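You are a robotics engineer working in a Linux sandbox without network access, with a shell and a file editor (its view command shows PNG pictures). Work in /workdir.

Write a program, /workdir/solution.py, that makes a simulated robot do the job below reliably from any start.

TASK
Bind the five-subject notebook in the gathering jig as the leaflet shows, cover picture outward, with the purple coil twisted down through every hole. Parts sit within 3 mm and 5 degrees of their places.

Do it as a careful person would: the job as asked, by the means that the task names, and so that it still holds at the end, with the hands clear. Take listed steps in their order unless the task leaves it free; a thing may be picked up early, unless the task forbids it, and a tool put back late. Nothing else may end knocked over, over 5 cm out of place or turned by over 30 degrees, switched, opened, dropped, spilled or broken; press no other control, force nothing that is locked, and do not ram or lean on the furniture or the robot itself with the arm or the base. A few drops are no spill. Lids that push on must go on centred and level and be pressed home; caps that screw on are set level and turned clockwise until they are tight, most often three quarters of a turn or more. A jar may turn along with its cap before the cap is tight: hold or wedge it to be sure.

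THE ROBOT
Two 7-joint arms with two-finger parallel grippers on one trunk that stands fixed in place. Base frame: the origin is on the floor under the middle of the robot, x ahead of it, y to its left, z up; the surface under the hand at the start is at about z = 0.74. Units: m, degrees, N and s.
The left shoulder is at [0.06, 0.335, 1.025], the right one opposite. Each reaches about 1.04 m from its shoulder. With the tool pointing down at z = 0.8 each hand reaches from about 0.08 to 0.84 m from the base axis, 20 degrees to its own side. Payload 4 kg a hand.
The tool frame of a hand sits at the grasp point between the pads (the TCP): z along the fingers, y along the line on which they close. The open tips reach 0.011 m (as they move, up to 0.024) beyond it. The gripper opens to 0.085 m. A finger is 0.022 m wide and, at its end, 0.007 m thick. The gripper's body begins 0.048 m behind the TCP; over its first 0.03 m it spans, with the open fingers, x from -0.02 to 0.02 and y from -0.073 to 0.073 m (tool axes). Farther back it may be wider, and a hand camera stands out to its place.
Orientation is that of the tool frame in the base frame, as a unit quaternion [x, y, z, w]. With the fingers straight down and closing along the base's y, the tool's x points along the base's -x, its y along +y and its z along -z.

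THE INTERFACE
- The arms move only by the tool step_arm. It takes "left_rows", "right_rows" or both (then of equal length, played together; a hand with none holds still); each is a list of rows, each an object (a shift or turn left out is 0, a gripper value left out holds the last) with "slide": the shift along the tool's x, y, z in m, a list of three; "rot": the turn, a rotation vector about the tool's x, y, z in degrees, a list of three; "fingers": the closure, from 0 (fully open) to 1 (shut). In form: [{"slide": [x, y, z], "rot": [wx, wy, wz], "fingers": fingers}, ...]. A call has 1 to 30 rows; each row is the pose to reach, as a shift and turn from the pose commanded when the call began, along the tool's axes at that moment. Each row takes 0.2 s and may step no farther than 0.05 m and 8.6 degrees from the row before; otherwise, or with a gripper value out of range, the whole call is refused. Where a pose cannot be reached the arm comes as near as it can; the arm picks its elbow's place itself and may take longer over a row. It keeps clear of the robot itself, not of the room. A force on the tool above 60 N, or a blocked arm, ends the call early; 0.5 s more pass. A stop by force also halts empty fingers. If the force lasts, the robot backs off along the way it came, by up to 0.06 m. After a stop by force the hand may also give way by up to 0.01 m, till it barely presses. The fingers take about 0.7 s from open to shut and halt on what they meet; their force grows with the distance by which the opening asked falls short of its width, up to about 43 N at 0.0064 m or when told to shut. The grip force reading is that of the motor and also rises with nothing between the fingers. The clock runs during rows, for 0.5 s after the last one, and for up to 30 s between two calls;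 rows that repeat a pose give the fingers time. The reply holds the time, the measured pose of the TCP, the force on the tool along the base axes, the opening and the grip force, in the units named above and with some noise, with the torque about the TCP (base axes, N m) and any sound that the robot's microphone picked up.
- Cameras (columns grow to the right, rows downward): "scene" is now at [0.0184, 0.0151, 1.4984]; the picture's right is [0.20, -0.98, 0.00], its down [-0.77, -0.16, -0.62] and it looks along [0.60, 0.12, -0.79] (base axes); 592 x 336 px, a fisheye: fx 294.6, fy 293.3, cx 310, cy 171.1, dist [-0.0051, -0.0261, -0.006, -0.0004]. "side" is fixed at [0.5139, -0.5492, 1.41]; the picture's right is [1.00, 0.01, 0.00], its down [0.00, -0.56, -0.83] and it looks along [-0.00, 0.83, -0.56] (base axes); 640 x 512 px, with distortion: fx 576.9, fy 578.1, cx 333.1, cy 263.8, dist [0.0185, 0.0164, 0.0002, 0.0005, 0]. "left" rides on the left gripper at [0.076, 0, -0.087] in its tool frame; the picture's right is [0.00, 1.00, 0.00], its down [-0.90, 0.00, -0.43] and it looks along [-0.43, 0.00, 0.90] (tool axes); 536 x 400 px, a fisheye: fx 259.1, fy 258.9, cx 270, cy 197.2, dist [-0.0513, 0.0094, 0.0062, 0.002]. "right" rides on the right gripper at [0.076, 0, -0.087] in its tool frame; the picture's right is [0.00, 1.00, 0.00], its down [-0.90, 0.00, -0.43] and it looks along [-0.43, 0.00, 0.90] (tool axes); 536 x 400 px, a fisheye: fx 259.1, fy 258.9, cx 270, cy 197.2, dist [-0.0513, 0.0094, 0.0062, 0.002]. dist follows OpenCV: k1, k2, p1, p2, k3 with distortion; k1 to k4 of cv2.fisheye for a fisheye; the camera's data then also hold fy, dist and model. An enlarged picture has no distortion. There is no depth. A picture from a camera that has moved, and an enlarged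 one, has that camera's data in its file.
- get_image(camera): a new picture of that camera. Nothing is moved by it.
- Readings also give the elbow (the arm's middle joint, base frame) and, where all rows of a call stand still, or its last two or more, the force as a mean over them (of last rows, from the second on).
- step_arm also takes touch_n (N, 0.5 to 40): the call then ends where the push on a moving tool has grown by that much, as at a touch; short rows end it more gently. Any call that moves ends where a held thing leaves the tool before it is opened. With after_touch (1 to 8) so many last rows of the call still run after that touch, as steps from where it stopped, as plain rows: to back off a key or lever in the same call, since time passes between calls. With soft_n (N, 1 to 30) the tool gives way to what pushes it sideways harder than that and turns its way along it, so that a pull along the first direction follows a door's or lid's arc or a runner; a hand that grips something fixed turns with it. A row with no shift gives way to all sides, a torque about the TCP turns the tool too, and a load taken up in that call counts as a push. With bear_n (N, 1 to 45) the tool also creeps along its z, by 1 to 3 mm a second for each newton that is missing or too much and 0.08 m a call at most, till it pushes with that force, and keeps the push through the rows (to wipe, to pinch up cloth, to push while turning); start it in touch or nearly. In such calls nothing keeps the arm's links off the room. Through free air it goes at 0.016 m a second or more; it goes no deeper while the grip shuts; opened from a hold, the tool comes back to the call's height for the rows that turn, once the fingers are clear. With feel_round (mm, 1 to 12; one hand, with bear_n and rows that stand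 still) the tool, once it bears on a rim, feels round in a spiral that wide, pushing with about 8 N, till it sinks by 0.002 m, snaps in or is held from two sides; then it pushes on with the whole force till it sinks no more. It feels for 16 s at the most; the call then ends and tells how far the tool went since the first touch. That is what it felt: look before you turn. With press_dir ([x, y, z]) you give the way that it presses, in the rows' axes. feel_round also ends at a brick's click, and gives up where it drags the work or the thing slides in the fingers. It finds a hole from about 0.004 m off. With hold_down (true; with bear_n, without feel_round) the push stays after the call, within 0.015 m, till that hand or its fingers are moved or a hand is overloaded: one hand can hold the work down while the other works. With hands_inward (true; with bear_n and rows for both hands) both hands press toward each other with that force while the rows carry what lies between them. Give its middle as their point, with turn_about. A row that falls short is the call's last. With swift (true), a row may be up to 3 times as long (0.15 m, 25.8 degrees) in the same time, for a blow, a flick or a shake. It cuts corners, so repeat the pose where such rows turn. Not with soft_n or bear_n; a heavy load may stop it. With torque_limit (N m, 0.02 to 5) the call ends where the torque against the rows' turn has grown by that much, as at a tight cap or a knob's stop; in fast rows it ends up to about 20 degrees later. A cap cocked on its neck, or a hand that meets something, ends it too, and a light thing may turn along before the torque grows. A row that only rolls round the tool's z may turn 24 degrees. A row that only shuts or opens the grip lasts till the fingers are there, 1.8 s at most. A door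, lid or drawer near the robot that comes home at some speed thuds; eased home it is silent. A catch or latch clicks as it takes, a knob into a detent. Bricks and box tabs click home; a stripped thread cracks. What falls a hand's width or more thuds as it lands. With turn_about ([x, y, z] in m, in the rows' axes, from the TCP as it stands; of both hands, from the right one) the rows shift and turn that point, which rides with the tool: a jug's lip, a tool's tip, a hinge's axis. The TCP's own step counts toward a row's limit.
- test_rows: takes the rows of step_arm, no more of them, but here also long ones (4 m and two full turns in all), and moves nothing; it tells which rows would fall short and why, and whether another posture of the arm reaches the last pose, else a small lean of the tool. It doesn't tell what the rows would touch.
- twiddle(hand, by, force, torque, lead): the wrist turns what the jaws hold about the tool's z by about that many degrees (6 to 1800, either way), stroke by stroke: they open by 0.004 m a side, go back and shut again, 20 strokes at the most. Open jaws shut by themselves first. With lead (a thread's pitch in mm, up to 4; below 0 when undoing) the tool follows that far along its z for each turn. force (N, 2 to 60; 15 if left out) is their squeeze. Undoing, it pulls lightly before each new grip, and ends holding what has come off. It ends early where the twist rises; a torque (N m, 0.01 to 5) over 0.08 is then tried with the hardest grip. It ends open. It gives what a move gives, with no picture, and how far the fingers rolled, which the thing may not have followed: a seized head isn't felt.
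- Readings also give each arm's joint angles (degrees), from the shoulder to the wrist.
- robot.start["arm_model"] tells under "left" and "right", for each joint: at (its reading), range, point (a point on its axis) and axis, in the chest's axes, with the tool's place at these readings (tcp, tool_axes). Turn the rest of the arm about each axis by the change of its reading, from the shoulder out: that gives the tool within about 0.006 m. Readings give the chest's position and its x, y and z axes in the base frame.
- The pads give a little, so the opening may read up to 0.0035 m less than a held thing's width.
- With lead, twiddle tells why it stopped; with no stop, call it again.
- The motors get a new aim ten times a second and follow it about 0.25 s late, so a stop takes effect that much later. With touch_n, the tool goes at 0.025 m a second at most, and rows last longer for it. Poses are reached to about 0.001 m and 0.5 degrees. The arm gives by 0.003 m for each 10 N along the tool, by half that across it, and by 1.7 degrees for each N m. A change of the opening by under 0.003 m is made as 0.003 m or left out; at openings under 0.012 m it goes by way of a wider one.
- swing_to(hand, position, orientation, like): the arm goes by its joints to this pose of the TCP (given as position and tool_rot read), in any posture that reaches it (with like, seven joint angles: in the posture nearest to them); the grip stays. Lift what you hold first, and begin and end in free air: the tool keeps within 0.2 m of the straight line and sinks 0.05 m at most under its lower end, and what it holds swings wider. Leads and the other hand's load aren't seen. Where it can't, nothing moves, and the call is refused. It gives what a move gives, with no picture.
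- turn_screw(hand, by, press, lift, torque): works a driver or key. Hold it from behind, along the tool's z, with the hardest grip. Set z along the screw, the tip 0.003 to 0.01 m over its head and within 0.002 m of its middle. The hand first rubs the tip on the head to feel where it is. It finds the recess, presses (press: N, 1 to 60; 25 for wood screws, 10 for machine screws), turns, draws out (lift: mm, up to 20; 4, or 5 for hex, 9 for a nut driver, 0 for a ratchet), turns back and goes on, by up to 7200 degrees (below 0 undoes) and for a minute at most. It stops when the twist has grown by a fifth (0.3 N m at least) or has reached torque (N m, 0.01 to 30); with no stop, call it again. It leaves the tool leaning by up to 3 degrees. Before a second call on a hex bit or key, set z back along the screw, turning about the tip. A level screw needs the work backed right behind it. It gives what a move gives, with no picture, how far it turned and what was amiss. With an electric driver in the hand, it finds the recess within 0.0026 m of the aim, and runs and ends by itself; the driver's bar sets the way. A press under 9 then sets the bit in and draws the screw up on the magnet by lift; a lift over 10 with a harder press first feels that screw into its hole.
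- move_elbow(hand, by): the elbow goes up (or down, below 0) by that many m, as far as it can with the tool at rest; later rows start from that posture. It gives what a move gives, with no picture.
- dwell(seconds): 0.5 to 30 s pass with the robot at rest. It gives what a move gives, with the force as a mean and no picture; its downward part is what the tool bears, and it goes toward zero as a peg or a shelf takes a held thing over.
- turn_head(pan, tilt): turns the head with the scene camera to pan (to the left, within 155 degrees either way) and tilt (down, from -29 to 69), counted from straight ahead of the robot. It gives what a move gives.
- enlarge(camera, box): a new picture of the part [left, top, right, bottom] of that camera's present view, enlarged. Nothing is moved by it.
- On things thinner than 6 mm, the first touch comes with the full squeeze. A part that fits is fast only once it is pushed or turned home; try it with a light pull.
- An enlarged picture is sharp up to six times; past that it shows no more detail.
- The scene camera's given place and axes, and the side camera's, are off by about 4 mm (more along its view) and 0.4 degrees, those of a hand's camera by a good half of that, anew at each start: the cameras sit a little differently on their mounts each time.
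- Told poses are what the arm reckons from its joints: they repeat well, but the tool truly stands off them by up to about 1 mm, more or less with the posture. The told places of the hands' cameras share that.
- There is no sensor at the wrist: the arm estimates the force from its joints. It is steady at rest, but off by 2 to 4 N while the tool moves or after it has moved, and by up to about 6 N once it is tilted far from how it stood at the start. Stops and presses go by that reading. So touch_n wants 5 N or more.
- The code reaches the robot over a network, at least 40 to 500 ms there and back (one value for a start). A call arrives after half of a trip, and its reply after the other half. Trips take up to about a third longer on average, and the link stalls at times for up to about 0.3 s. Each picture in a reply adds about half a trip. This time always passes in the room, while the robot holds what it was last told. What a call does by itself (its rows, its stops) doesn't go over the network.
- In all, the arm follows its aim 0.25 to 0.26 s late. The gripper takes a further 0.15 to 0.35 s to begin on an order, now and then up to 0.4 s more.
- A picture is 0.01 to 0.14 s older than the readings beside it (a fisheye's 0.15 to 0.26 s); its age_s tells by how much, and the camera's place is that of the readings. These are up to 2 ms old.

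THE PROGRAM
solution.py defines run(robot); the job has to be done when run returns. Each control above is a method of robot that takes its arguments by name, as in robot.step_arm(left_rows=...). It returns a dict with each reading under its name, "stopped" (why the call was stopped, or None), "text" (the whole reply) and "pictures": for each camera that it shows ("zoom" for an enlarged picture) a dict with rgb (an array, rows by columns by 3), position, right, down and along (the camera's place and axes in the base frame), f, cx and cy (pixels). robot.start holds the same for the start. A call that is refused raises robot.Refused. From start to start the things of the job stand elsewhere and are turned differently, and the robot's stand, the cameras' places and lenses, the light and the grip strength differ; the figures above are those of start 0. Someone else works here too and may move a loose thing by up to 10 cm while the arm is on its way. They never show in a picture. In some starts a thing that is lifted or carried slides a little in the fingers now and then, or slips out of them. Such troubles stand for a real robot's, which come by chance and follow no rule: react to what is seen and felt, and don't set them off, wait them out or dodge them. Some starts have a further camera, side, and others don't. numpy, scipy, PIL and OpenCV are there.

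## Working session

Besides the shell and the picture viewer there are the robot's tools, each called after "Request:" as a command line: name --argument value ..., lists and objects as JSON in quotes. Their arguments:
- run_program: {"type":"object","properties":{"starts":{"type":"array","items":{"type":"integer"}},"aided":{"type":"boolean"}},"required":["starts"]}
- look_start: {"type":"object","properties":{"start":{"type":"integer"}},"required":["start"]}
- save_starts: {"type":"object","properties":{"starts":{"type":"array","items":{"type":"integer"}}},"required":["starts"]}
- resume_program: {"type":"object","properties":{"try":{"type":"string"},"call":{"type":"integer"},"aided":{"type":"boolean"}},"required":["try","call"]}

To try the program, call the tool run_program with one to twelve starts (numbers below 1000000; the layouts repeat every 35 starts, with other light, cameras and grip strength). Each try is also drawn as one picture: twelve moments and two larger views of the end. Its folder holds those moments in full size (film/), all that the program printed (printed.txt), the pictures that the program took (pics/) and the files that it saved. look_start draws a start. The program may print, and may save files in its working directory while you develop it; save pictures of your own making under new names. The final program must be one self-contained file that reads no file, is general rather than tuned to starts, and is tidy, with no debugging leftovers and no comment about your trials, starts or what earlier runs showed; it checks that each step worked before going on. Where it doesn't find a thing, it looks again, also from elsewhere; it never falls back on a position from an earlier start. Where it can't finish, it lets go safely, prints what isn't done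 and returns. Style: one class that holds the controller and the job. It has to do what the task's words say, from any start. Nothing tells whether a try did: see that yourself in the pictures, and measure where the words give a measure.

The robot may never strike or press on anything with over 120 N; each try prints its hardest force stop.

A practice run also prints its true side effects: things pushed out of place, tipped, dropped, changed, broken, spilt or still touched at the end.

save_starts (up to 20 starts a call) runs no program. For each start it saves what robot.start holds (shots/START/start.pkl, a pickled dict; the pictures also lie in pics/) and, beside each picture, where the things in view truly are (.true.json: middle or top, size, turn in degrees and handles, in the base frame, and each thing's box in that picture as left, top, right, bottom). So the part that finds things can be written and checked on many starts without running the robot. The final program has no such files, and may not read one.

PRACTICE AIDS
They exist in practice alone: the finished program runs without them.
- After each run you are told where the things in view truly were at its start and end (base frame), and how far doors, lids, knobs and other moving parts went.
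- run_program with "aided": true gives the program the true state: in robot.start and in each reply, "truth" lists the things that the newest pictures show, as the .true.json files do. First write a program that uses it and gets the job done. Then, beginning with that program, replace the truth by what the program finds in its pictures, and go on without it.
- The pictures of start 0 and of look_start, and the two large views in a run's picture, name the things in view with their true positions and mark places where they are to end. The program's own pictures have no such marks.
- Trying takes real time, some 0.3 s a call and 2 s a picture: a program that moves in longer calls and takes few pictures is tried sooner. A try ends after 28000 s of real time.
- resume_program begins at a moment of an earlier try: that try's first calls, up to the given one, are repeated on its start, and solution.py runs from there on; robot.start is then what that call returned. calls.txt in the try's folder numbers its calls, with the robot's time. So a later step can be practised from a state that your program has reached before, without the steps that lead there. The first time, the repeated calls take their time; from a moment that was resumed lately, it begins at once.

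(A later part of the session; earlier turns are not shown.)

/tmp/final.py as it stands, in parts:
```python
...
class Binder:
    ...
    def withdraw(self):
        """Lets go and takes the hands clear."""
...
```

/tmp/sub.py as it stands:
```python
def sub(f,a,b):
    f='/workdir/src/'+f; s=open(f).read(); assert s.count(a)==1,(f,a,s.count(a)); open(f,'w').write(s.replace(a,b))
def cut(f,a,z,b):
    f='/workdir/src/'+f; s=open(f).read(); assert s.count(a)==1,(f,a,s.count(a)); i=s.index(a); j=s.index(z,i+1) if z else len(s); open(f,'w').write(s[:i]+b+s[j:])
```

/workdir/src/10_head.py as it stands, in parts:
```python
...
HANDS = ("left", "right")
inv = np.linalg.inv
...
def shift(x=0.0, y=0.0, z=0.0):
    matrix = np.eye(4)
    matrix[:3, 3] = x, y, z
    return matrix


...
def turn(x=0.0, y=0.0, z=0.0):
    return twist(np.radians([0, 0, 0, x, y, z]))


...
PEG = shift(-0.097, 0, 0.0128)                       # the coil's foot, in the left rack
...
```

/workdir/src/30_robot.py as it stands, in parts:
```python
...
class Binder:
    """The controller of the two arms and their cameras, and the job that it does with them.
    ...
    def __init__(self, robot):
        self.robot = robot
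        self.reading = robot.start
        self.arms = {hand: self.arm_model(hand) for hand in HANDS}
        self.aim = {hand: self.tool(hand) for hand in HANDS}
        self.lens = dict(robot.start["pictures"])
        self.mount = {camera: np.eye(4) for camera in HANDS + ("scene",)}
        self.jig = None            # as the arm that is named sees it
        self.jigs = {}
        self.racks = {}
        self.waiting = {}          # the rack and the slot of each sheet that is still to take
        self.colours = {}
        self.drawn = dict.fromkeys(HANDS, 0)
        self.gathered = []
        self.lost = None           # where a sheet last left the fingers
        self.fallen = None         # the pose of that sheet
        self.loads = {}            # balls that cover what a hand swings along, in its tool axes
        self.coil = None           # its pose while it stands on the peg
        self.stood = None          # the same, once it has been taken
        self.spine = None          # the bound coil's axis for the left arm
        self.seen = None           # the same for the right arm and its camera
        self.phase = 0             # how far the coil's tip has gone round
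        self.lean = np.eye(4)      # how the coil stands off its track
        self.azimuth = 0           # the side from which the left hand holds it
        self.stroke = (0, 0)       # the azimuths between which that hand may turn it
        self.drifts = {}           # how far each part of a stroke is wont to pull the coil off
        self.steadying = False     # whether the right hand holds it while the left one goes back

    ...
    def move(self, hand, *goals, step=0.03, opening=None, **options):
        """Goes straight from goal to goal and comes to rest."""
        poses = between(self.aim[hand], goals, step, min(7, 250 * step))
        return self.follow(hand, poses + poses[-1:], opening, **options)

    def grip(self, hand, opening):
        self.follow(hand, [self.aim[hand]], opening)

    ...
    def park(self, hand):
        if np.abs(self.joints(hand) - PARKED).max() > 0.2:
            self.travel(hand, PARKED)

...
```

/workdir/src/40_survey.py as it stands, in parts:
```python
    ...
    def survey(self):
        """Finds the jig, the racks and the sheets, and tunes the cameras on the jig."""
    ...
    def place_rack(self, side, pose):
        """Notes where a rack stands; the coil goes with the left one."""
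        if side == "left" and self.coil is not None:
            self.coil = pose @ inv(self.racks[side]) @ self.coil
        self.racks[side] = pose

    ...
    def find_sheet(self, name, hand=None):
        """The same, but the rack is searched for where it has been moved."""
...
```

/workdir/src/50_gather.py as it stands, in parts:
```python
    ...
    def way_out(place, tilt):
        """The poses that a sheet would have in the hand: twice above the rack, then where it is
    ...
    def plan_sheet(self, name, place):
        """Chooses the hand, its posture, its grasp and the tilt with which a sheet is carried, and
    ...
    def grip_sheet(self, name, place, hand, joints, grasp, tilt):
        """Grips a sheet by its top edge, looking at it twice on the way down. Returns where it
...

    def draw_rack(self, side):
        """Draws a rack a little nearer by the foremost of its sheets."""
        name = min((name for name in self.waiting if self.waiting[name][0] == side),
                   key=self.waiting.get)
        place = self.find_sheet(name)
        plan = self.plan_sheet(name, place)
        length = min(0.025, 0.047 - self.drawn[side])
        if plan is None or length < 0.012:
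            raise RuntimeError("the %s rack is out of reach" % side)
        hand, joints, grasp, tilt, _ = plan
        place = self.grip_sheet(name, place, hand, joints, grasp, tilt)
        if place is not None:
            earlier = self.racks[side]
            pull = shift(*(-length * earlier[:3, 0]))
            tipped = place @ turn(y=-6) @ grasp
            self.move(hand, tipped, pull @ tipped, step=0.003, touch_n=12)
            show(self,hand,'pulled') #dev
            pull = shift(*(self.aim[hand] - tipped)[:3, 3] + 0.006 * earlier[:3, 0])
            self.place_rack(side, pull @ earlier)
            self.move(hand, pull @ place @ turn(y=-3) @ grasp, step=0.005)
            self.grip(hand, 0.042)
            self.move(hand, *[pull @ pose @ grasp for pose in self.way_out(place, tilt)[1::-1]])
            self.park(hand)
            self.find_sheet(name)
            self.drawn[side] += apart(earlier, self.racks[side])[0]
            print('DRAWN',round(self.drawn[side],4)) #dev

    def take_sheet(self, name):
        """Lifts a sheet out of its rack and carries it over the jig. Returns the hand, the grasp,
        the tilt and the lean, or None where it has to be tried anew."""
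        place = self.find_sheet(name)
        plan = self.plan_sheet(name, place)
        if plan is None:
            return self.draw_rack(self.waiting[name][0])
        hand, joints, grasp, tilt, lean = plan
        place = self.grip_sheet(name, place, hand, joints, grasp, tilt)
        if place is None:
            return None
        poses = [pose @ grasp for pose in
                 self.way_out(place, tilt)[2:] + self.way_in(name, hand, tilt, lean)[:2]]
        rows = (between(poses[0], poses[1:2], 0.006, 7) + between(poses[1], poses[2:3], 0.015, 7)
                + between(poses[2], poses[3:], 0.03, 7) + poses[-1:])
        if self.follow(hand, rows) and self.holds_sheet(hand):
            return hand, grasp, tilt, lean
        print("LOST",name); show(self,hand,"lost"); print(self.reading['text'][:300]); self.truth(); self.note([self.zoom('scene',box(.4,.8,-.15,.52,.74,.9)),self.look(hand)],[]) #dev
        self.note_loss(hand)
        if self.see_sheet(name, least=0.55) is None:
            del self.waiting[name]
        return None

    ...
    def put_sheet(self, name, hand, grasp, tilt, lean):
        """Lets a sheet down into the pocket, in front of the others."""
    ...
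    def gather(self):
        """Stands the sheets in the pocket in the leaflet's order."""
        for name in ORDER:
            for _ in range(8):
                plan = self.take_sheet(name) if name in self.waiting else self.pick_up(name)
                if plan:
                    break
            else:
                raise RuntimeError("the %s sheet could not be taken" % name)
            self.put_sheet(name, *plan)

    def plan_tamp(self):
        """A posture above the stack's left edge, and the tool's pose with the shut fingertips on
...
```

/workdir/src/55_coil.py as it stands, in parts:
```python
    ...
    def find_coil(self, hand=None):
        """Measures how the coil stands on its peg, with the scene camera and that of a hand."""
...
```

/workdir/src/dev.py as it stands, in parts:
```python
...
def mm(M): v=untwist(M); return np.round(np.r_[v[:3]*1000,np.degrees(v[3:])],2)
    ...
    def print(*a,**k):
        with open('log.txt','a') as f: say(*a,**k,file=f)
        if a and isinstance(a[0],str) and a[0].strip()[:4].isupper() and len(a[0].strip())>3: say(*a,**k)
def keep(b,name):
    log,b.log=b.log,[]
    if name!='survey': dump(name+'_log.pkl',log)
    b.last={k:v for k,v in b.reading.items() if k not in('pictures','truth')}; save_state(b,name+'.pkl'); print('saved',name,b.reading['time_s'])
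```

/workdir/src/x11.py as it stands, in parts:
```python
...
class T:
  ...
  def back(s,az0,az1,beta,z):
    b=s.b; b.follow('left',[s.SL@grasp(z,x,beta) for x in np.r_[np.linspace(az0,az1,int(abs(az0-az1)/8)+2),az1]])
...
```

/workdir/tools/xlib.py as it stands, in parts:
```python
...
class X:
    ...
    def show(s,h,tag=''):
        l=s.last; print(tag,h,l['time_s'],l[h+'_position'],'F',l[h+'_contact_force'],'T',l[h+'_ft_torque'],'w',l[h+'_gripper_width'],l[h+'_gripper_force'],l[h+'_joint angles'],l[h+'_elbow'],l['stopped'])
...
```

Request:
run_program --starts '[20,21,22,23,24,25,26,27,28,29,30,31]'

```text
start 20: the program ran to its end; ended at 1427 s after 799 calls; force stops 0; side effects: none; picture: runs/050_start20/film.png
truly, at the start (base frame, m): back board middle [0.487, -0.097, 0.829], turned -89.0 degrees; punched section middle [0.634, 0.329, 0.829], turned -84.0 degrees; punched section middle [0.61, -0.095, 0.829], turned -89.0 degrees; punched section middle [0.511, 0.315, 0.829], turned -84.0 degrees; punched section middle [0.424, -0.098, 0.829], turned -89.0 degrees; punched section middle [0.548, -0.096, 0.829], turned -89.0 degrees; front cover middle [0.573, 0.322, 0.829], turned -84.0 degrees; short binding coil middle [0.435, 0.307, 0.837], turned -84.0 degrees; collating rack middle [0.532, 0.317, 0.78], turned -84.0 degrees; sample board middle [0.413, -0.228, 0.755], turned -90.0 degrees; collating rack middle [0.508, -0.097, 0.77], turned -89.0 degrees; sample board middle [0.569, -0.228, 0.755], turned -91.0 degrees; sample board middle [0.413, -0.31, 0.755], turned -90.0 degrees; drying rack middle [0.491, -0.31, 0.747], turned -90.0 degrees; sample board middle [0.569, -0.31, 0.755], turned -89.0 degrees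; sample board middle [0.413, -0.392, 0.755], turned -91.0 degrees
truly, at the end (base frame, m): back board middle [0.52, 0.139, 0.843], turned -90.0 degrees; punched section middle [0.518, 0.139, 0.843], turned -90.0 degrees; punched section middle [0.516, 0.139, 0.844], turned -90.0 degrees; punched section middle [0.513, 0.139, 0.844], turned -90.0 degrees; punched section middle [0.511, 0.139, 0.845], turned -90.0 degrees; punched section middle [0.508, 0.139, 0.845], turned -90.0 degrees; front cover middle [0.506, 0.141, 0.846], turned -90.0 degrees; short binding coil middle [0.515, 0.196, 0.844], turned -91.0 degrees; sample board middle [0.413, -0.31, 0.755], turned -90.0 degrees; sample board middle [0.413, -0.392, 0.755], turned -91.0 degrees; sample board middle [0.413, -0.228, 0.755], turned -90.0 degrees; back cover middle [0.383, -0.52, 0.774], turned 180.0 degrees; cover rest middle [0.383, -0.52, 0.747], turned -90.0 degrees; drying rack middle [0.491, -0.31, 0.747], turned -90.0 degrees; collating rack middle [0.531, 0.317, 0.78], turned -84.0 degrees; sample board middle [0.569, -0.31, 0.755], turned -89.0 degrees
The notebook is bound.

start 21: the program ran to its end; ended at 1467 s after 731 calls; force stops 0; side effects: none; picture: runs/050_start21/film.png
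truly, at the start (base frame, m): back board middle [0.569, -0.045, 0.829], turned -92.0 degrees; punched section middle [0.618, 0.384, 0.829], turned -75.0 degrees; punched section middle [0.692, -0.05, 0.829], turned -92.0 degrees; punched section middle [0.498, 0.352, 0.829], turned -75.0 degrees; punched section middle [0.507, -0.042, 0.829], turned -92.0 degrees; punched section middle [0.63, -0.047, 0.829], turned -92.0 degrees; front cover middle [0.558, 0.368, 0.829], turned -75.0 degrees; short binding coil middle [0.425, 0.332, 0.837], turned -75.0 degrees; collating rack middle [0.519, 0.357, 0.78], turned -75.0 degrees; sample board middle [0.463, -0.178, 0.755], turned -90.0 degrees; collating rack middle [0.59, -0.045, 0.77], turned -92.0 degrees; sample board middle [0.463, -0.26, 0.755], turned -90.0 degrees
truly, at the end (base frame, m): back board middle [0.57, 0.189, 0.843], turned -90.0 degrees; punched section middle [0.568, 0.189, 0.843], turned -90.0 degrees; punched section middle [0.566, 0.189, 0.844], turned -90.0 degrees; punched section middle [0.563, 0.189, 0.844], turned -90.0 degrees; punched section middle [0.561, 0.189, 0.845], turned -90.0 degrees; punched section middle [0.558, 0.189, 0.845], turned -90.0 degrees; front cover middle [0.556, 0.191, 0.846], turned -90.0 degrees; short binding coil middle [0.564, 0.246, 0.844], turned -91.0 degrees; sample board middle [0.463, -0.342, 0.755], turned -91.0 degrees; sample board middle [0.463, -0.26, 0.755], turned -90.0 degrees; back cover middle [0.433, -0.47, 0.774], turned 180.0 degrees; cover rest middle [0.433, -0.47, 0.747], turned -90.0 degrees; sample board middle [0.463, -0.178, 0.755], turned -90.0 degrees; collating rack middle [0.517, 0.357, 0.78], turned -75.0 degrees; drying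 rack middle [0.541, -0.26, 0.747], turned -90.0 degrees
The notebook is bound.

start 22: the program ran to its end; ended at 199 s after 93 calls; force stops 0; side effects: none; picture: runs/050_start22/film.png
truly, at the start (base frame, m): back board middle [0.589, -0.086, 0.829], turned -89.0 degrees; punched section middle [0.791, 0.355, 0.829], turned -91.0 degrees; punched section middle [0.712, -0.085, 0.829], turned -89.0 degrees; punched section middle [0.667, 0.356, 0.829], turned -91.0 degrees; punched section middle [0.526, -0.087, 0.829], turned -89.0 degrees; punched section middle [0.65, -0.085, 0.829], turned -89.0 degrees; front cover middle [0.729, 0.356, 0.829], turned -91.0 degrees; short binding coil middle [0.591, 0.357, 0.837], turned -91.0 degrees; sample board middle [0.563, -0.228, 0.755], turned -90.0 degrees; collating rack middle [0.61, -0.086, 0.77], turned -89.0 degrees; sample board middle [0.563, -0.31, 0.755], turned -90.0 degrees; drying rack middle [0.641, -0.31, 0.747], turned -90.0 degrees
truly, at the end (base frame, m): back board middle [0.67, 0.142, 0.843], turned -90.0 degrees; punched section middle [0.754, 0.356, 0.829], turned -90.0 degrees; punched section middle [0.712, -0.085, 0.829], turned -89.0 degrees; punched section middle [0.63, 0.357, 0.829], turned -90.0 degrees; punched section middle [0.526, -0.087, 0.829], turned -89.0 degrees; punched section middle [0.65, -0.085, 0.829], turned -89.0 degrees; front cover middle [0.692, 0.356, 0.829], turned -90.0 degrees; short binding coil middle [0.553, 0.357, 0.837], turned -90.0 degrees; sample board middle [0.563, -0.31, 0.755], turned -90.0 degrees; sample board middle [0.563, -0.392, 0.755], turned -91.0 degrees
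Not done: gathering the sheets, twisting the coil in, the last check (the left rack is out of reach).

start 23: the program ran to its end; ended at 1777 s after 798 calls; force stops 0; side effects: none; picture: runs/050_start23/film.png
truly, at the start (base frame, m): back board middle [0.473, 0.023, 0.829], turned -98.0 degrees; punched section middle [0.627, 0.382, 0.829], turned -82.0 degrees; punched section middle [0.596, 0.005, 0.829], turned -98.0 degrees; punched section middle [0.504, 0.365, 0.829], turned -82.0 degrees; punched section middle [0.412, 0.031, 0.829], turned -98.0 degrees; punched section middle [0.535, 0.014, 0.829], turned -98.0 degrees; front cover middle [0.565, 0.373, 0.829], turned -82.0 degrees; short binding coil middle [0.429, 0.354, 0.837], turned -82.0 degrees; collating rack middle [0.494, 0.02, 0.77], turned -98.0 degrees; sample board middle [0.413, -0.178, 0.755], turned -90.0 degrees; collating rack middle [0.525, 0.368, 0.78], turned -82.0 degrees; sample board middle [0.569, -0.178, 0.755], turned -91.0 degrees; sample board middle [0.413, -0.26, 0.755], turned -90.0 degrees; drying rack middle [0.491, -0.26, 0.747], turned -90.0 degrees; sample board middle [0.569, -0.26, 0.755], turned -89.0 degrees; sample board middle [0.413, -0.342, 0.755], turned -91.0 degrees
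truly, at the end (base frame, m): back board middle [0.519, 0.19, 0.843], turned -90.0 degrees; punched section middle [0.517, 0.189, 0.843], turned -90.0 degrees; punched section middle [0.515, 0.189, 0.844], turned -90.0 degrees; punched section middle [0.513, 0.189, 0.844], turned -90.0 degrees; punched section middle [0.51, 0.189, 0.845], turned -90.0 degrees; punched section middle [0.508, 0.19, 0.845], turned -90.0 degrees; front cover middle [0.506, 0.191, 0.846], turned -90.0 degrees; short binding coil middle [0.513, 0.247, 0.844], turned -91.0 degrees; sample board middle [0.413, -0.342, 0.755], turned -91.0 degrees; sample board middle [0.413, -0.26, 0.755], turned -90.0 degrees; back cover middle [0.383, -0.47, 0.774], turned 180.0 degrees; cover rest middle [0.383, -0.47, 0.747], turned -90.0 degrees; sample board middle [0.413, -0.178, 0.755], turned -90.0 degrees; drying rack middle [0.491, -0.26, 0.747], turned -90.0 degrees; collating rack middle [0.524, 0.368, 0.78], turned -82.0 degrees; sample board middle [0.413, -0.598, 0.755], turned -90.0 degrees
The notebook is bound.

start 24: the program ran to its end; ended at 1449 s after 732 calls; force stops 0; side effects: none; picture: runs/050_start24/film.png
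truly, at the start (base frame, m): back board middle [0.611, -0.056, 0.829], turned -86.0 degrees; punched section middle [0.677, 0.339, 0.829], turned -73.0 degrees; punched section middle [0.735, -0.049, 0.829], turned -86.0 degrees; punched section middle [0.558, 0.303, 0.829], turned -73.0 degrees; punched section middle [0.549, -0.06, 0.829], turned -86.0 degrees; punched section middle [0.673, -0.052, 0.829], turned -86.0 degrees; front cover middle [0.618, 0.321, 0.829], turned -73.0 degrees; short binding coil middle [0.486, 0.281, 0.837], turned -73.0 degrees; collating rack middle [0.579, 0.309, 0.78], turned -73.0 degrees; sample board middle [0.513, -0.228, 0.755], turned -90.0 degrees; collating rack middle [0.632, -0.055, 0.77], turned -86.0 degrees; sample board middle [0.513, -0.31, 0.755], turned -90.0 degrees; sample board middle [0.669, -0.228, 0.755], turned -91.0 degrees; drying rack middle [0.591, -0.31, 0.747], turned -90.0 degrees; sample board middle [0.513, -0.392, 0.755], turned -91.0 degrees; sample board middle [0.669, -0.31, 0.755], turned -89.0 degrees
truly, at the end (base frame, m): back board middle [0.62, 0.14, 0.843], turned -90.0 degrees; punched section middle [0.617, 0.139, 0.843], turned -91.0 degrees; punched section middle [0.615, 0.139, 0.844], turned -91.0 degrees; punched section middle [0.613, 0.139, 0.844], turned -91.0 degrees; punched section middle [0.61, 0.139, 0.845], turned -91.0 degrees; punched section middle [0.608, 0.14, 0.845], turned -91.0 degrees; front cover middle [0.606, 0.14, 0.846], turned -91.0 degrees; short binding coil middle [0.612, 0.198, 0.844], turned -92.0 degrees; sample board middle [0.513, -0.31, 0.755], turned -90.0 degrees; sample board middle [0.513, -0.392, 0.755], turned -91.0 degrees;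 sample board middle [0.513, -0.228, 0.755], turned -90.0 degrees; back cover middle [0.483, -0.52, 0.774], turned 180.0 degrees; cover rest middle [0.483, -0.52, 0.747], turned -90.0 degrees
The notebook is bound.

start 25: the program ran to its end; ended at 198 s after 93 calls; force stops 0; side effects: none; picture: runs/050_start25/film.png
truly, at the start (base frame, m): back board middle [0.598, -0.079, 0.829], turned -105.0 degrees; punched section middle [0.802, 0.336, 0.829], turned -95.0 degrees; punched section middle [0.717, -0.111, 0.829], turned -105.0 degrees; punched section middle [0.678, 0.346, 0.829], turned -95.0 degrees; punched section middle [0.538, -0.063, 0.829], turned -105.0 degrees; punched section middle [0.657, -0.095, 0.829], turned -105.0 degrees; front cover middle [0.741, 0.341, 0.829], turned -95.0 degrees; short binding coil middle [0.603, 0.352, 0.837], turned -95.0 degrees; back cover middle [0.533, -0.52, 0.774], turned 180.0 degrees; cover rest middle [0.533, -0.52, 0.747], turned -90.0 degrees; sample board middle [0.563, -0.648, 0.755], turned -90.0 degrees; sample board middle [0.563, -0.392, 0.755], turned -91.0 degrees
truly, at the end (base frame, m): back board middle [0.67, 0.141, 0.843], turned -90.0 degrees; punched section middle [0.766, 0.338, 0.829], turned -95.0 degrees; punched section middle [0.717, -0.111, 0.829], turned -105.0 degrees; punched section middle [0.642, 0.349, 0.829], turned -95.0 degrees; punched section middle [0.538, -0.063, 0.829], turned -105.0 degrees; punched section middle [0.657, -0.095, 0.829], turned -105.0 degrees; front cover middle [0.704, 0.344, 0.829], turned -95.0 degrees; short binding coil middle [0.566, 0.355, 0.837], turned -95.0 degrees; sample board middle [0.563,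 -0.31, 0.755], turned -90.0 degrees; sample board middle [0.563, -0.392, 0.755], turned -91.0 degrees
Not done: gathering the sheets, twisting the coil in, the last check (the left rack is out of reach).

start 26: the program ran to its end; ended at 1491 s after 752 calls; force stops 0; side effects: none; picture: runs/050_start26/film.png
truly, at the start (base frame, m): back board middle [0.663, -0.036, 0.829], turned -107.0 degrees; punched section middle [0.751, 0.333, 0.829], turned -108.0 degrees; punched section middle [0.782, -0.072, 0.829], turned -107.0 degrees; punched section middle [0.633, 0.37, 0.829], turned -108.0 degrees; punched section middle [0.604, -0.019, 0.829], turned -107.0 degrees; punched section middle [0.722, -0.054, 0.829], turned -107.0 degrees; front cover middle [0.692, 0.352, 0.829], turned -108.0 degrees; short binding coil middle [0.56, 0.393, 0.837], turned -108.0 degrees; collating rack middle [0.653, 0.364, 0.78], turned -108.0 degrees
truly, at the end (base frame, m): back board middle [0.67, 0.139, 0.843], turned -90.0 degrees; punched section middle [0.668, 0.139, 0.843], turned -90.0 degrees; punched section middle [0.665, 0.139, 0.844], turned -90.0 degrees; punched section middle [0.663, 0.139, 0.844], turned -90.0 degrees; punched section middle [0.661, 0.139, 0.845], turned -90.0 degrees; punched section middle [0.658, 0.14, 0.845], turned -90.0 degrees; front cover middle [0.656, 0.14, 0.846], turned -90.0 degrees; short binding coil middle [0.664, 0.196, 0.844], turned -89.0 degrees; sample board middle [0.563, -0.31, 0.755], turned -90.0 degrees; sample board middle [0.563, -0.392, 0.755], turned -91.0 degrees
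The notebook is bound.

start 27: the program ran to its end; ended at 1472 s after 809 calls; force stops 0; side effects: none; picture: runs/050_start27/film.png
truly, at the start (base frame, m): back board middle [0.666, -0.004, 0.829], turned -87.0 degrees; punched section middle [0.74, 0.455, 0.829], turned -85.0 degrees; punched section middle [0.79, 0.003, 0.829], turned -87.0 degrees; punched section middle [0.616, 0.444, 0.829], turned -85.0 degrees; punched section middle [0.604, -0.007, 0.829], turned -87.0 degrees; punched section middle [0.728, 0.0, 0.829], turned -87.0 degrees; front cover middle [0.678, 0.449, 0.829], turned -85.0 degrees; short binding coil middle [0.541, 0.436, 0.837], turned -85.0 degrees; sample board middle [0.563, -0.128, 0.755], turned -90.0 degrees; sample board middle [0.563, -0.21, 0.755], turned -90.0 degrees; sample board middle [0.563, -0.292, 0.755], turned -91.0 degrees; drying rack middle [0.641, -0.21, 0.747], turned -90.0 degrees; collating rack middle [0.687, -0.002, 0.77], turned -87.0 degrees; sample board middle [0.719, -0.128, 0.755], turned -91.0 degrees; sample board middle [0.719, -0.21, 0.755], turned -89.0 degrees
truly, at the end (base frame, m): back board middle [0.67, 0.239, 0.843], turned -90.0 degrees; punched section middle [0.667, 0.24, 0.843], turned -89.0 degrees; punched section middle [0.665, 0.239, 0.844], turned -89.0 degrees; punched section middle [0.663, 0.239, 0.844], turned -89.0 degrees; punched section middle [0.66, 0.239, 0.845], turned -89.0 degrees; punched section middle [0.658, 0.24, 0.845], turned -89.0 degrees; front cover middle [0.656, 0.24, 0.846], turned -89.0 degrees; short binding coil middle [0.662, 0.297, 0.844], turned -90.0 degrees; back cover middle [0.533, -0.42, 0.774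], turned 180.0 degrees; cover rest middle [0.533, -0.42, 0.747], turned -90.0 degrees; sample board middle [0.563, -0.292, 0.755], turned -91.0 degrees
The notebook is bound.

start 28: the program ran to its end; ended at 1524 s after 781 calls; force stops 0; side effects: none; picture: runs/050_start28/film.png
truly, at the start (base frame, m): back board middle [0.557, 0.022, 0.829], turned -78.0 degrees; punched section middle [0.616, 0.407, 0.829], turned -101.0 degrees; punched section middle [0.678, 0.047, 0.829], turned -78.0 degrees; punched section middle [0.494, 0.431, 0.829], turned -101.0 degrees; punched section middle [0.496, 0.01, 0.829], turned -78.0 degrees; punched section middle [0.618, 0.035, 0.829], turned -78.0 degrees; front cover middle [0.555, 0.419, 0.829], turned -101.0 degrees; short binding coil middle [0.419, 0.445, 0.837], turned -101.0 degrees; sample board middle [0.463, -0.128, 0.755], turned -90.0 degrees; sample board middle [0.463, -0.21, 0.755], turned -90.0 degrees; collating rack middle [0.515, 0.427, 0.78], turned -101.0 degrees; drying rack middle [0.541, -0.21, 0.747], turned -90.0 degrees; sample board middle [0.619, -0.128, 0.755], turned -91.0 degrees; collating rack middle [0.578, 0.026, 0.77], turned -78.0 degrees; sample board middle [0.463, -0.292, 0.755], turned -91.0 degrees; sample board middle [0.619, -0.21, 0.755], turned -89.0 degrees
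truly, at the end (base frame, m): back board middle [0.57, 0.24, 0.843], turned -90.0 degrees; punched section middle [0.568, 0.239, 0.843], turned -90.0 degrees; punched section middle [0.566, 0.239, 0.844], turned -90.0 degrees; punched section middle [0.563, 0.239, 0.844], turned -90.0 degrees; punched section middle [0.561, 0.239, 0.845], turned -90.0 degrees; punched section middle [0.558, 0.239, 0.845], turned -90.0 degrees; front cover middle [0.556, 0.24, 0.845], turned -90.0 degrees; short binding coil middle [0.564, 0.296, 0.843], turned -92.0 degrees; back cover middle [0.433, -0.42, 0.774], turned 180.0 degrees; cover rest middle [0.433, -0.42, 0.747], turned -90.0 degrees; sample board middle [0.463, -0.292, 0.755], turned -91.0 degrees; sample board middle [0.463, -0.21, 0.755], turned -90.0 degrees; sample board middle [0.463, -0.128, 0.755], turned -90.0 degrees; collating rack middle [0.514, 0.427, 0.78], turned -101.0 degrees; sample board middle [0.463, -0.548, 0.755], turned -90.0 degrees; drying rack middle [0.541, -0.21, 0.747], turned -90.0 degrees
The notebook is bound.

start 29: the program ran to its end; ended at 1384 s after 732 calls; force stops 0; side effects: none; picture: runs/050_start29/film.png
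truly, at the start (base frame, m): back board middle [0.55, 0.004, 0.829], turned -80.0 degrees; punched section middle [0.73, 0.439, 0.829], turned -82.0 degrees; punched section middle [0.672, 0.025, 0.829], turned -80.0 degrees; punched section middle [0.607, 0.421, 0.829], turned -82.0 degrees; punched section middle [0.488, -0.007, 0.829], turned -80.0 degrees; punched section middle [0.611, 0.014, 0.829], turned -80.0 degrees; front cover middle [0.669, 0.43, 0.829], turned -82.0 degrees; short binding coil middle [0.532, 0.41, 0.837], turned -82.0 degrees; sample board middle [0.513, -0.178, 0.755], turned -90.0 degrees; sample board middle [0.513, -0.26, 0.755], turned -90.0 degrees; collating rack middle [0.571, 0.007, 0.77], turned -80.0 degrees; collating rack middle [0.628, 0.424, 0.78], turned -82.0 degrees; drying rack middle [0.591, -0.26, 0.747], turned -90.0 degrees; sample board middle [0.669, -0.178, 0.755], turned -91.0 degrees; sample board middle [0.513, -0.342, 0.755], turned -91.0 degrees; sample board middle [0.669, -0.26, 0.755], turned -89.0 degrees
truly, at the end (base frame, m): back board middle [0.62, 0.19, 0.843], turned -90.0 degrees; punched section middle [0.618, 0.189, 0.843], turned -90.0 degrees; punched section middle [0.616, 0.189, 0.844], turned -90.0 degrees; punched section middle [0.613, 0.189, 0.844], turned -90.0 degrees; punched section middle [0.611, 0.189, 0.845], turned -90.0 degrees; punched section middle [0.608, 0.189, 0.845], turned -90.0 degrees; front cover middle [0.606, 0.19, 0.846], turned -90.0 degrees; short binding coil middle [0.614, 0.246, 0.844], turned -93.0 degrees; sample board middle [0.513, -0.342, 0.755], turned -91.0 degrees; back cover middle [0.483, -0.47, 0.774], turned 180.0 degrees; sample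 board middle [0.513, -0.26, 0.755], turned -90.0 degrees; cover rest middle [0.483, -0.47, 0.747], turned -90.0 degrees; sample board middle [0.513, -0.178, 0.755], turned -90.0 degrees
The notebook is bound.

start 30: the program ran to its end; ended at 1510 s after 724 calls; force stops 0; side effects: none; picture: runs/050_start30/film.png
truly, at the start (base frame, m): back board middle [0.674, -0.076, 0.829], turned -70.0 degrees; punched section middle [0.747, 0.349, 0.829], turned -80.0 degrees; punched section middle [0.79, -0.034, 0.829], turned -70.0 degrees; punched section middle [0.625, 0.328, 0.829], turned -80.0 degrees; punched section middle [0.615, -0.098, 0.829], turned -70.0 degrees; punched section middle [0.732, -0.055, 0.829], turned -70.0 degrees; front cover middle [0.686, 0.338, 0.829], turned -80.0 degrees; short binding coil middle [0.55, 0.315, 0.837], turned -80.0 degrees; collating rack middle [0.646, 0.331, 0.78], turned -80.0 degrees
truly, at the end (base frame, m): back board middle [0.67, 0.14, 0.843], turned -90.0 degrees; punched section middle [0.668, 0.14, 0.843], turned -90.0 degrees; punched section middle [0.666, 0.14, 0.844], turned -90.0 degrees; punched section middle [0.663, 0.14, 0.844], turned -90.0 degrees; punched section middle [0.661, 0.139, 0.845], turned -90.0 degrees; punched section middle [0.658, 0.139, 0.845], turned -90.0 degrees; front cover middle [0.656, 0.141, 0.845], turned -90.0 degrees; short binding coil middle [0.664, 0.197, 0.843], turned -87.0 degrees; sample board middle [0.563, -0.31, 0.755], turned -90.0 degrees; sample board middle [0.563, -0.392, 0.755], turned -91.0 degrees
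The notebook is bound.

start 31: the program ran to its end; ended at 1469 s after 790 calls; force stops 0; side effects: none; picture: runs/050_start31/film.png
truly, at the start (base frame, m): back board middle [0.504, -0.05, 0.829], turned -67.0 degrees; punched section middle [0.575, 0.368, 0.829], turned -82.0 degrees; punched section middle [0.618, -0.001, 0.829], turned -67.0 degrees; punched section middle [0.452, 0.351, 0.829], turned -82.0 degrees; punched section middle [0.447, -0.075, 0.829], turned -67.0 degrees; punched section middle [0.561, -0.025, 0.829], turned -67.0 degrees; front cover middle [0.513, 0.359, 0.829], turned -82.0 degrees; short binding coil middle [0.376, 0.341, 0.837], turned -83.0 degrees; collating rack middle [0.473, 0.354, 0.78], turned -82.0 degrees; sample board middle [0.413, -0.228, 0.755], turned -90.0 degrees; collating rack middle [0.524, -0.042, 0.77], turned -67.0 degrees; sample board middle [0.569, -0.228, 0.755], turned -91.0 degrees; sample board middle [0.413, -0.31, 0.755], turned -90.0 degrees; drying rack middle [0.491, -0.31, 0.747], turned -90.0 degrees; sample board middle [0.569, -0.31, 0.755], turned -89.0 degrees; sample board middle [0.413, -0.392, 0.755], turned -91.0 degrees
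truly, at the end (base frame, m): back board middle [0.52, 0.139, 0.843], turned -90.0 degrees; punched section middle [0.518, 0.139, 0.843], turned -90.0 degrees; punched section middle [0.516, 0.139, 0.844], turned -90.0 degrees; punched section middle [0.513, 0.139, 0.844], turned -90.0 degrees; punched section middle [0.511, 0.139, 0.845], turned -90.0 degrees; punched section middle [0.508, 0.139, 0.845], turned -90.0 degrees; front cover middle [0.506, 0.141, 0.845], turned -90.0 degrees; short binding coil middle [0.515, 0.196, 0.843], turned -91.0 degrees; sample board middle [0.413, -0.31, 0.755], turned -90.0 degrees; sample board middle [0.413, -0.392, 0.755], turned -91.0 degrees; sample board middle [0.413, -0.228, 0.755], turned -90.0 degrees; back cover middle [0.383, -0.52, 0.774], turned 180.0 degrees; cover rest middle [0.383, -0.52, 0.747], turned -90.0 degrees; collating rack middle [0.471, 0.354, 0.78], turned -83.0 degrees; drying rack middle [0.491, -0.31, 0.747], turned -90.0 degrees; sample board middle [0.569, -0.31, 0.755], turned -89.0 degrees
The notebook is bound.
```

View /workdir/runs/050_start25/film.png

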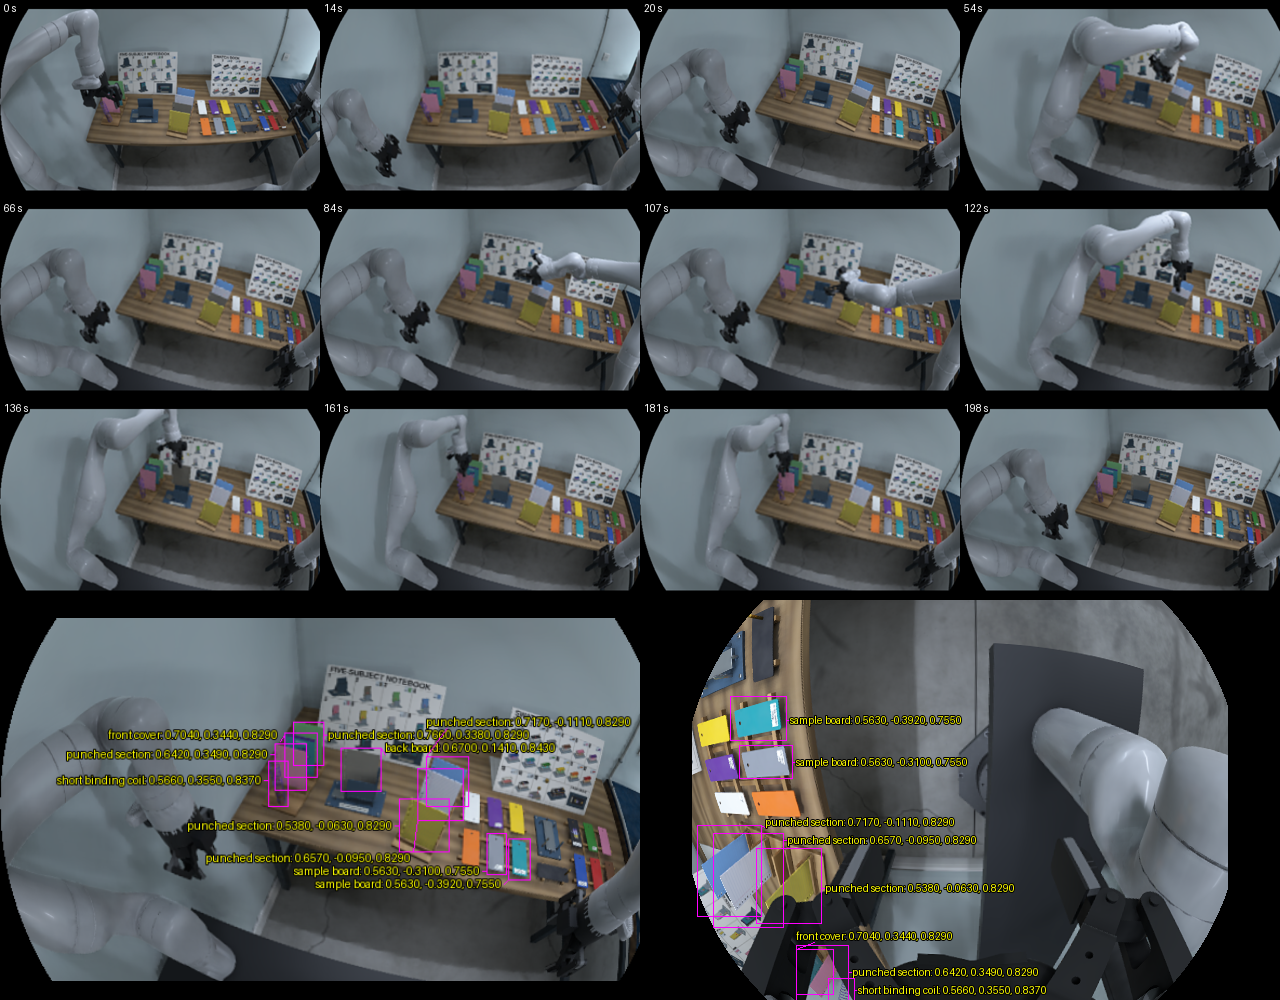

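```bash
cd /workdir; grep -h "pulled\|DRAWN" runs/049_start29[129]/log.txt | cut -c1-200; tail -30 runs/050_start25/calls.txt | cut -c1-160
```

```text
pulled l 179.0 [0.6132, 0.409, 0.9104] F [4.5, -2.3, 2.5] T [-0.02, -0.06, -0.14] w 0.0029 j7 -62.0 
DRAWN 0.0178
pulled l 179.6 [0.6144, 0.3612, 0.9103] F [3.7, -1.7, 1.4] T [0.14, -0.22, -0.03] w 0.0029 j7 -68.0 
DRAWN 0.0182
pulled l 196.5 [0.602, 0.3679, 0.9105] F [3.8, -0.6, 1.1] T [0.22, -0.14, -0.06] w 0.0024 j7 -90.0 
DRAWN 0.0207
64 153.3 s get_image
65 155.7 s step_arm
66 157.8 s step_arm
67 161.4 s step_arm
68 162.8 s step_arm
69 164.2 s step_arm
70 165.8 s step_arm
71 170.0 s swing_to
72 170.1 s enlarge
73 170.5 s enlarge
74 170.9 s enlarge
75 175.4 s swing_to
76 176.2 s step_arm
77 176.3 s enlarge
78 176.5 s get_image
79 178.4 s step_arm
80 178.5 s enlarge
81 178.7 s get_image
82 181.1 s step_arm
83 182.9 s step_arm
84 186.3 s step_arm
85 187.7 s step_arm
86 189.1 s step_arm
87 190.7 s step_arm
88 194.7 s swing_to
89 194.8 s enlarge
90 195.2 s enlarge
91 195.6 s enlarge
92 196.8 s step_arm
93 197.6 s step_arm
```

```bash
cd /workdir; python3 - <<'EOF'
exec(open('/tmp/sub.py').read())
G='50_gather.py'
cut(G,'    def draw_rack(self, side):','    def take_sheet(','''    def slide_rack(self, side, length):
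        """Draws a rack that much nearer by the foremost of its sheets; below 0, pushes it back."""
        name = min((name for name in self.waiting if self.waiting[name][0] == side),
                   key=self.waiting.get)
        place = self.find_sheet(name)
        plan = self.plan_sheet(name, place)
        if plan is None or self.drawn[side] + length > 0.14:
            raise RuntimeError("the %s rack is out of reach" % side)
        hand, joints, grasp, tilt, _ = plan
        place = self.grip_sheet(name, place, hand, joints, grasp, tilt)
        if place is not None:
            earlier = self.racks[side]
            play = 0.006 if length > 0 else -0.001           # of the sheet's foot in its slot
            pull = shift(*(-(length + play) * earlier[:3, 0]))
            tipped = place @ turn(y=-6) @ grasp
            self.move(hand, tipped, pull @ tipped, step=0.003, touch_n=12)
            show(self,hand,'pulled') #dev
            pull = shift(*(self.aim[hand] - tipped)[:3, 3] + play * earlier[:3, 0])
            self.place_rack(side, pull @ earlier)
            self.move(hand, pull @ place @ turn(y=-3) @ grasp, step=0.005)
            self.grip(hand, 0.042)
            self.move(hand, *[pull @ pose @ grasp for pose in self.way_out(place, tilt)[1::-1]])
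            self.park(hand)
            self.find_sheet(name)
            self.drawn[side] -= (inv(earlier) @ self.racks[side])[0, 3]
            print('DRAWN',round(self.drawn[side],4),mm(inv(earlier) @ self.racks[side])[[0,1,5]]) #dev

    def restore_racks(self):
        """Pushes back a rack that has been drawn far from its place."""
        for side in HANDS * 3:
            if self.drawn[side] > 0.032 and any(rack == side for rack, _ in self.waiting.values()):
                self.slide_rack(side, 0.02 - self.drawn[side])

''')
sub(G,'return self.draw_rack(self.waiting[name][0])','return self.slide_rack(self.waiting[name][0], 0.02)')
sub(G,'''            for _ in range(8):
                plan = self.take_sheet''','''            for _ in range(12):
                plan = self.take_sheet''')
sub(G,'''            self.put_sheet(name, *plan)
''','''            self.put_sheet(name, *plan)
            self.restore_racks()
''')
sub('30_robot.py','        self.drawn = dict.fromkeys(HANDS, 0)\n','        self.drawn = dict.fromkeys(HANDS, 0)         # how far each rack has been drawn nearer\n')
EOF
cat > src/z6.py <<'EOF'

def run(robot):
    b=Binder(robot); b.survey(); r0=dict(b.racks)
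    try: b.gather()
    except RuntimeError as e: print('SETBACK',e)
    print('RACKS',[mm(inv(r0[s])@b.racks[s])[[0,1,5]] for s in HANDS],b.reading['time_s']); keep(b,'end'); b.withdraw()
    b.find_coil(); print('COIL',mm(inv(b.racks['left']@PEG)@b.coil))
EOF
./mk.sh z6.py
```

```text
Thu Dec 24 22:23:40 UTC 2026
```

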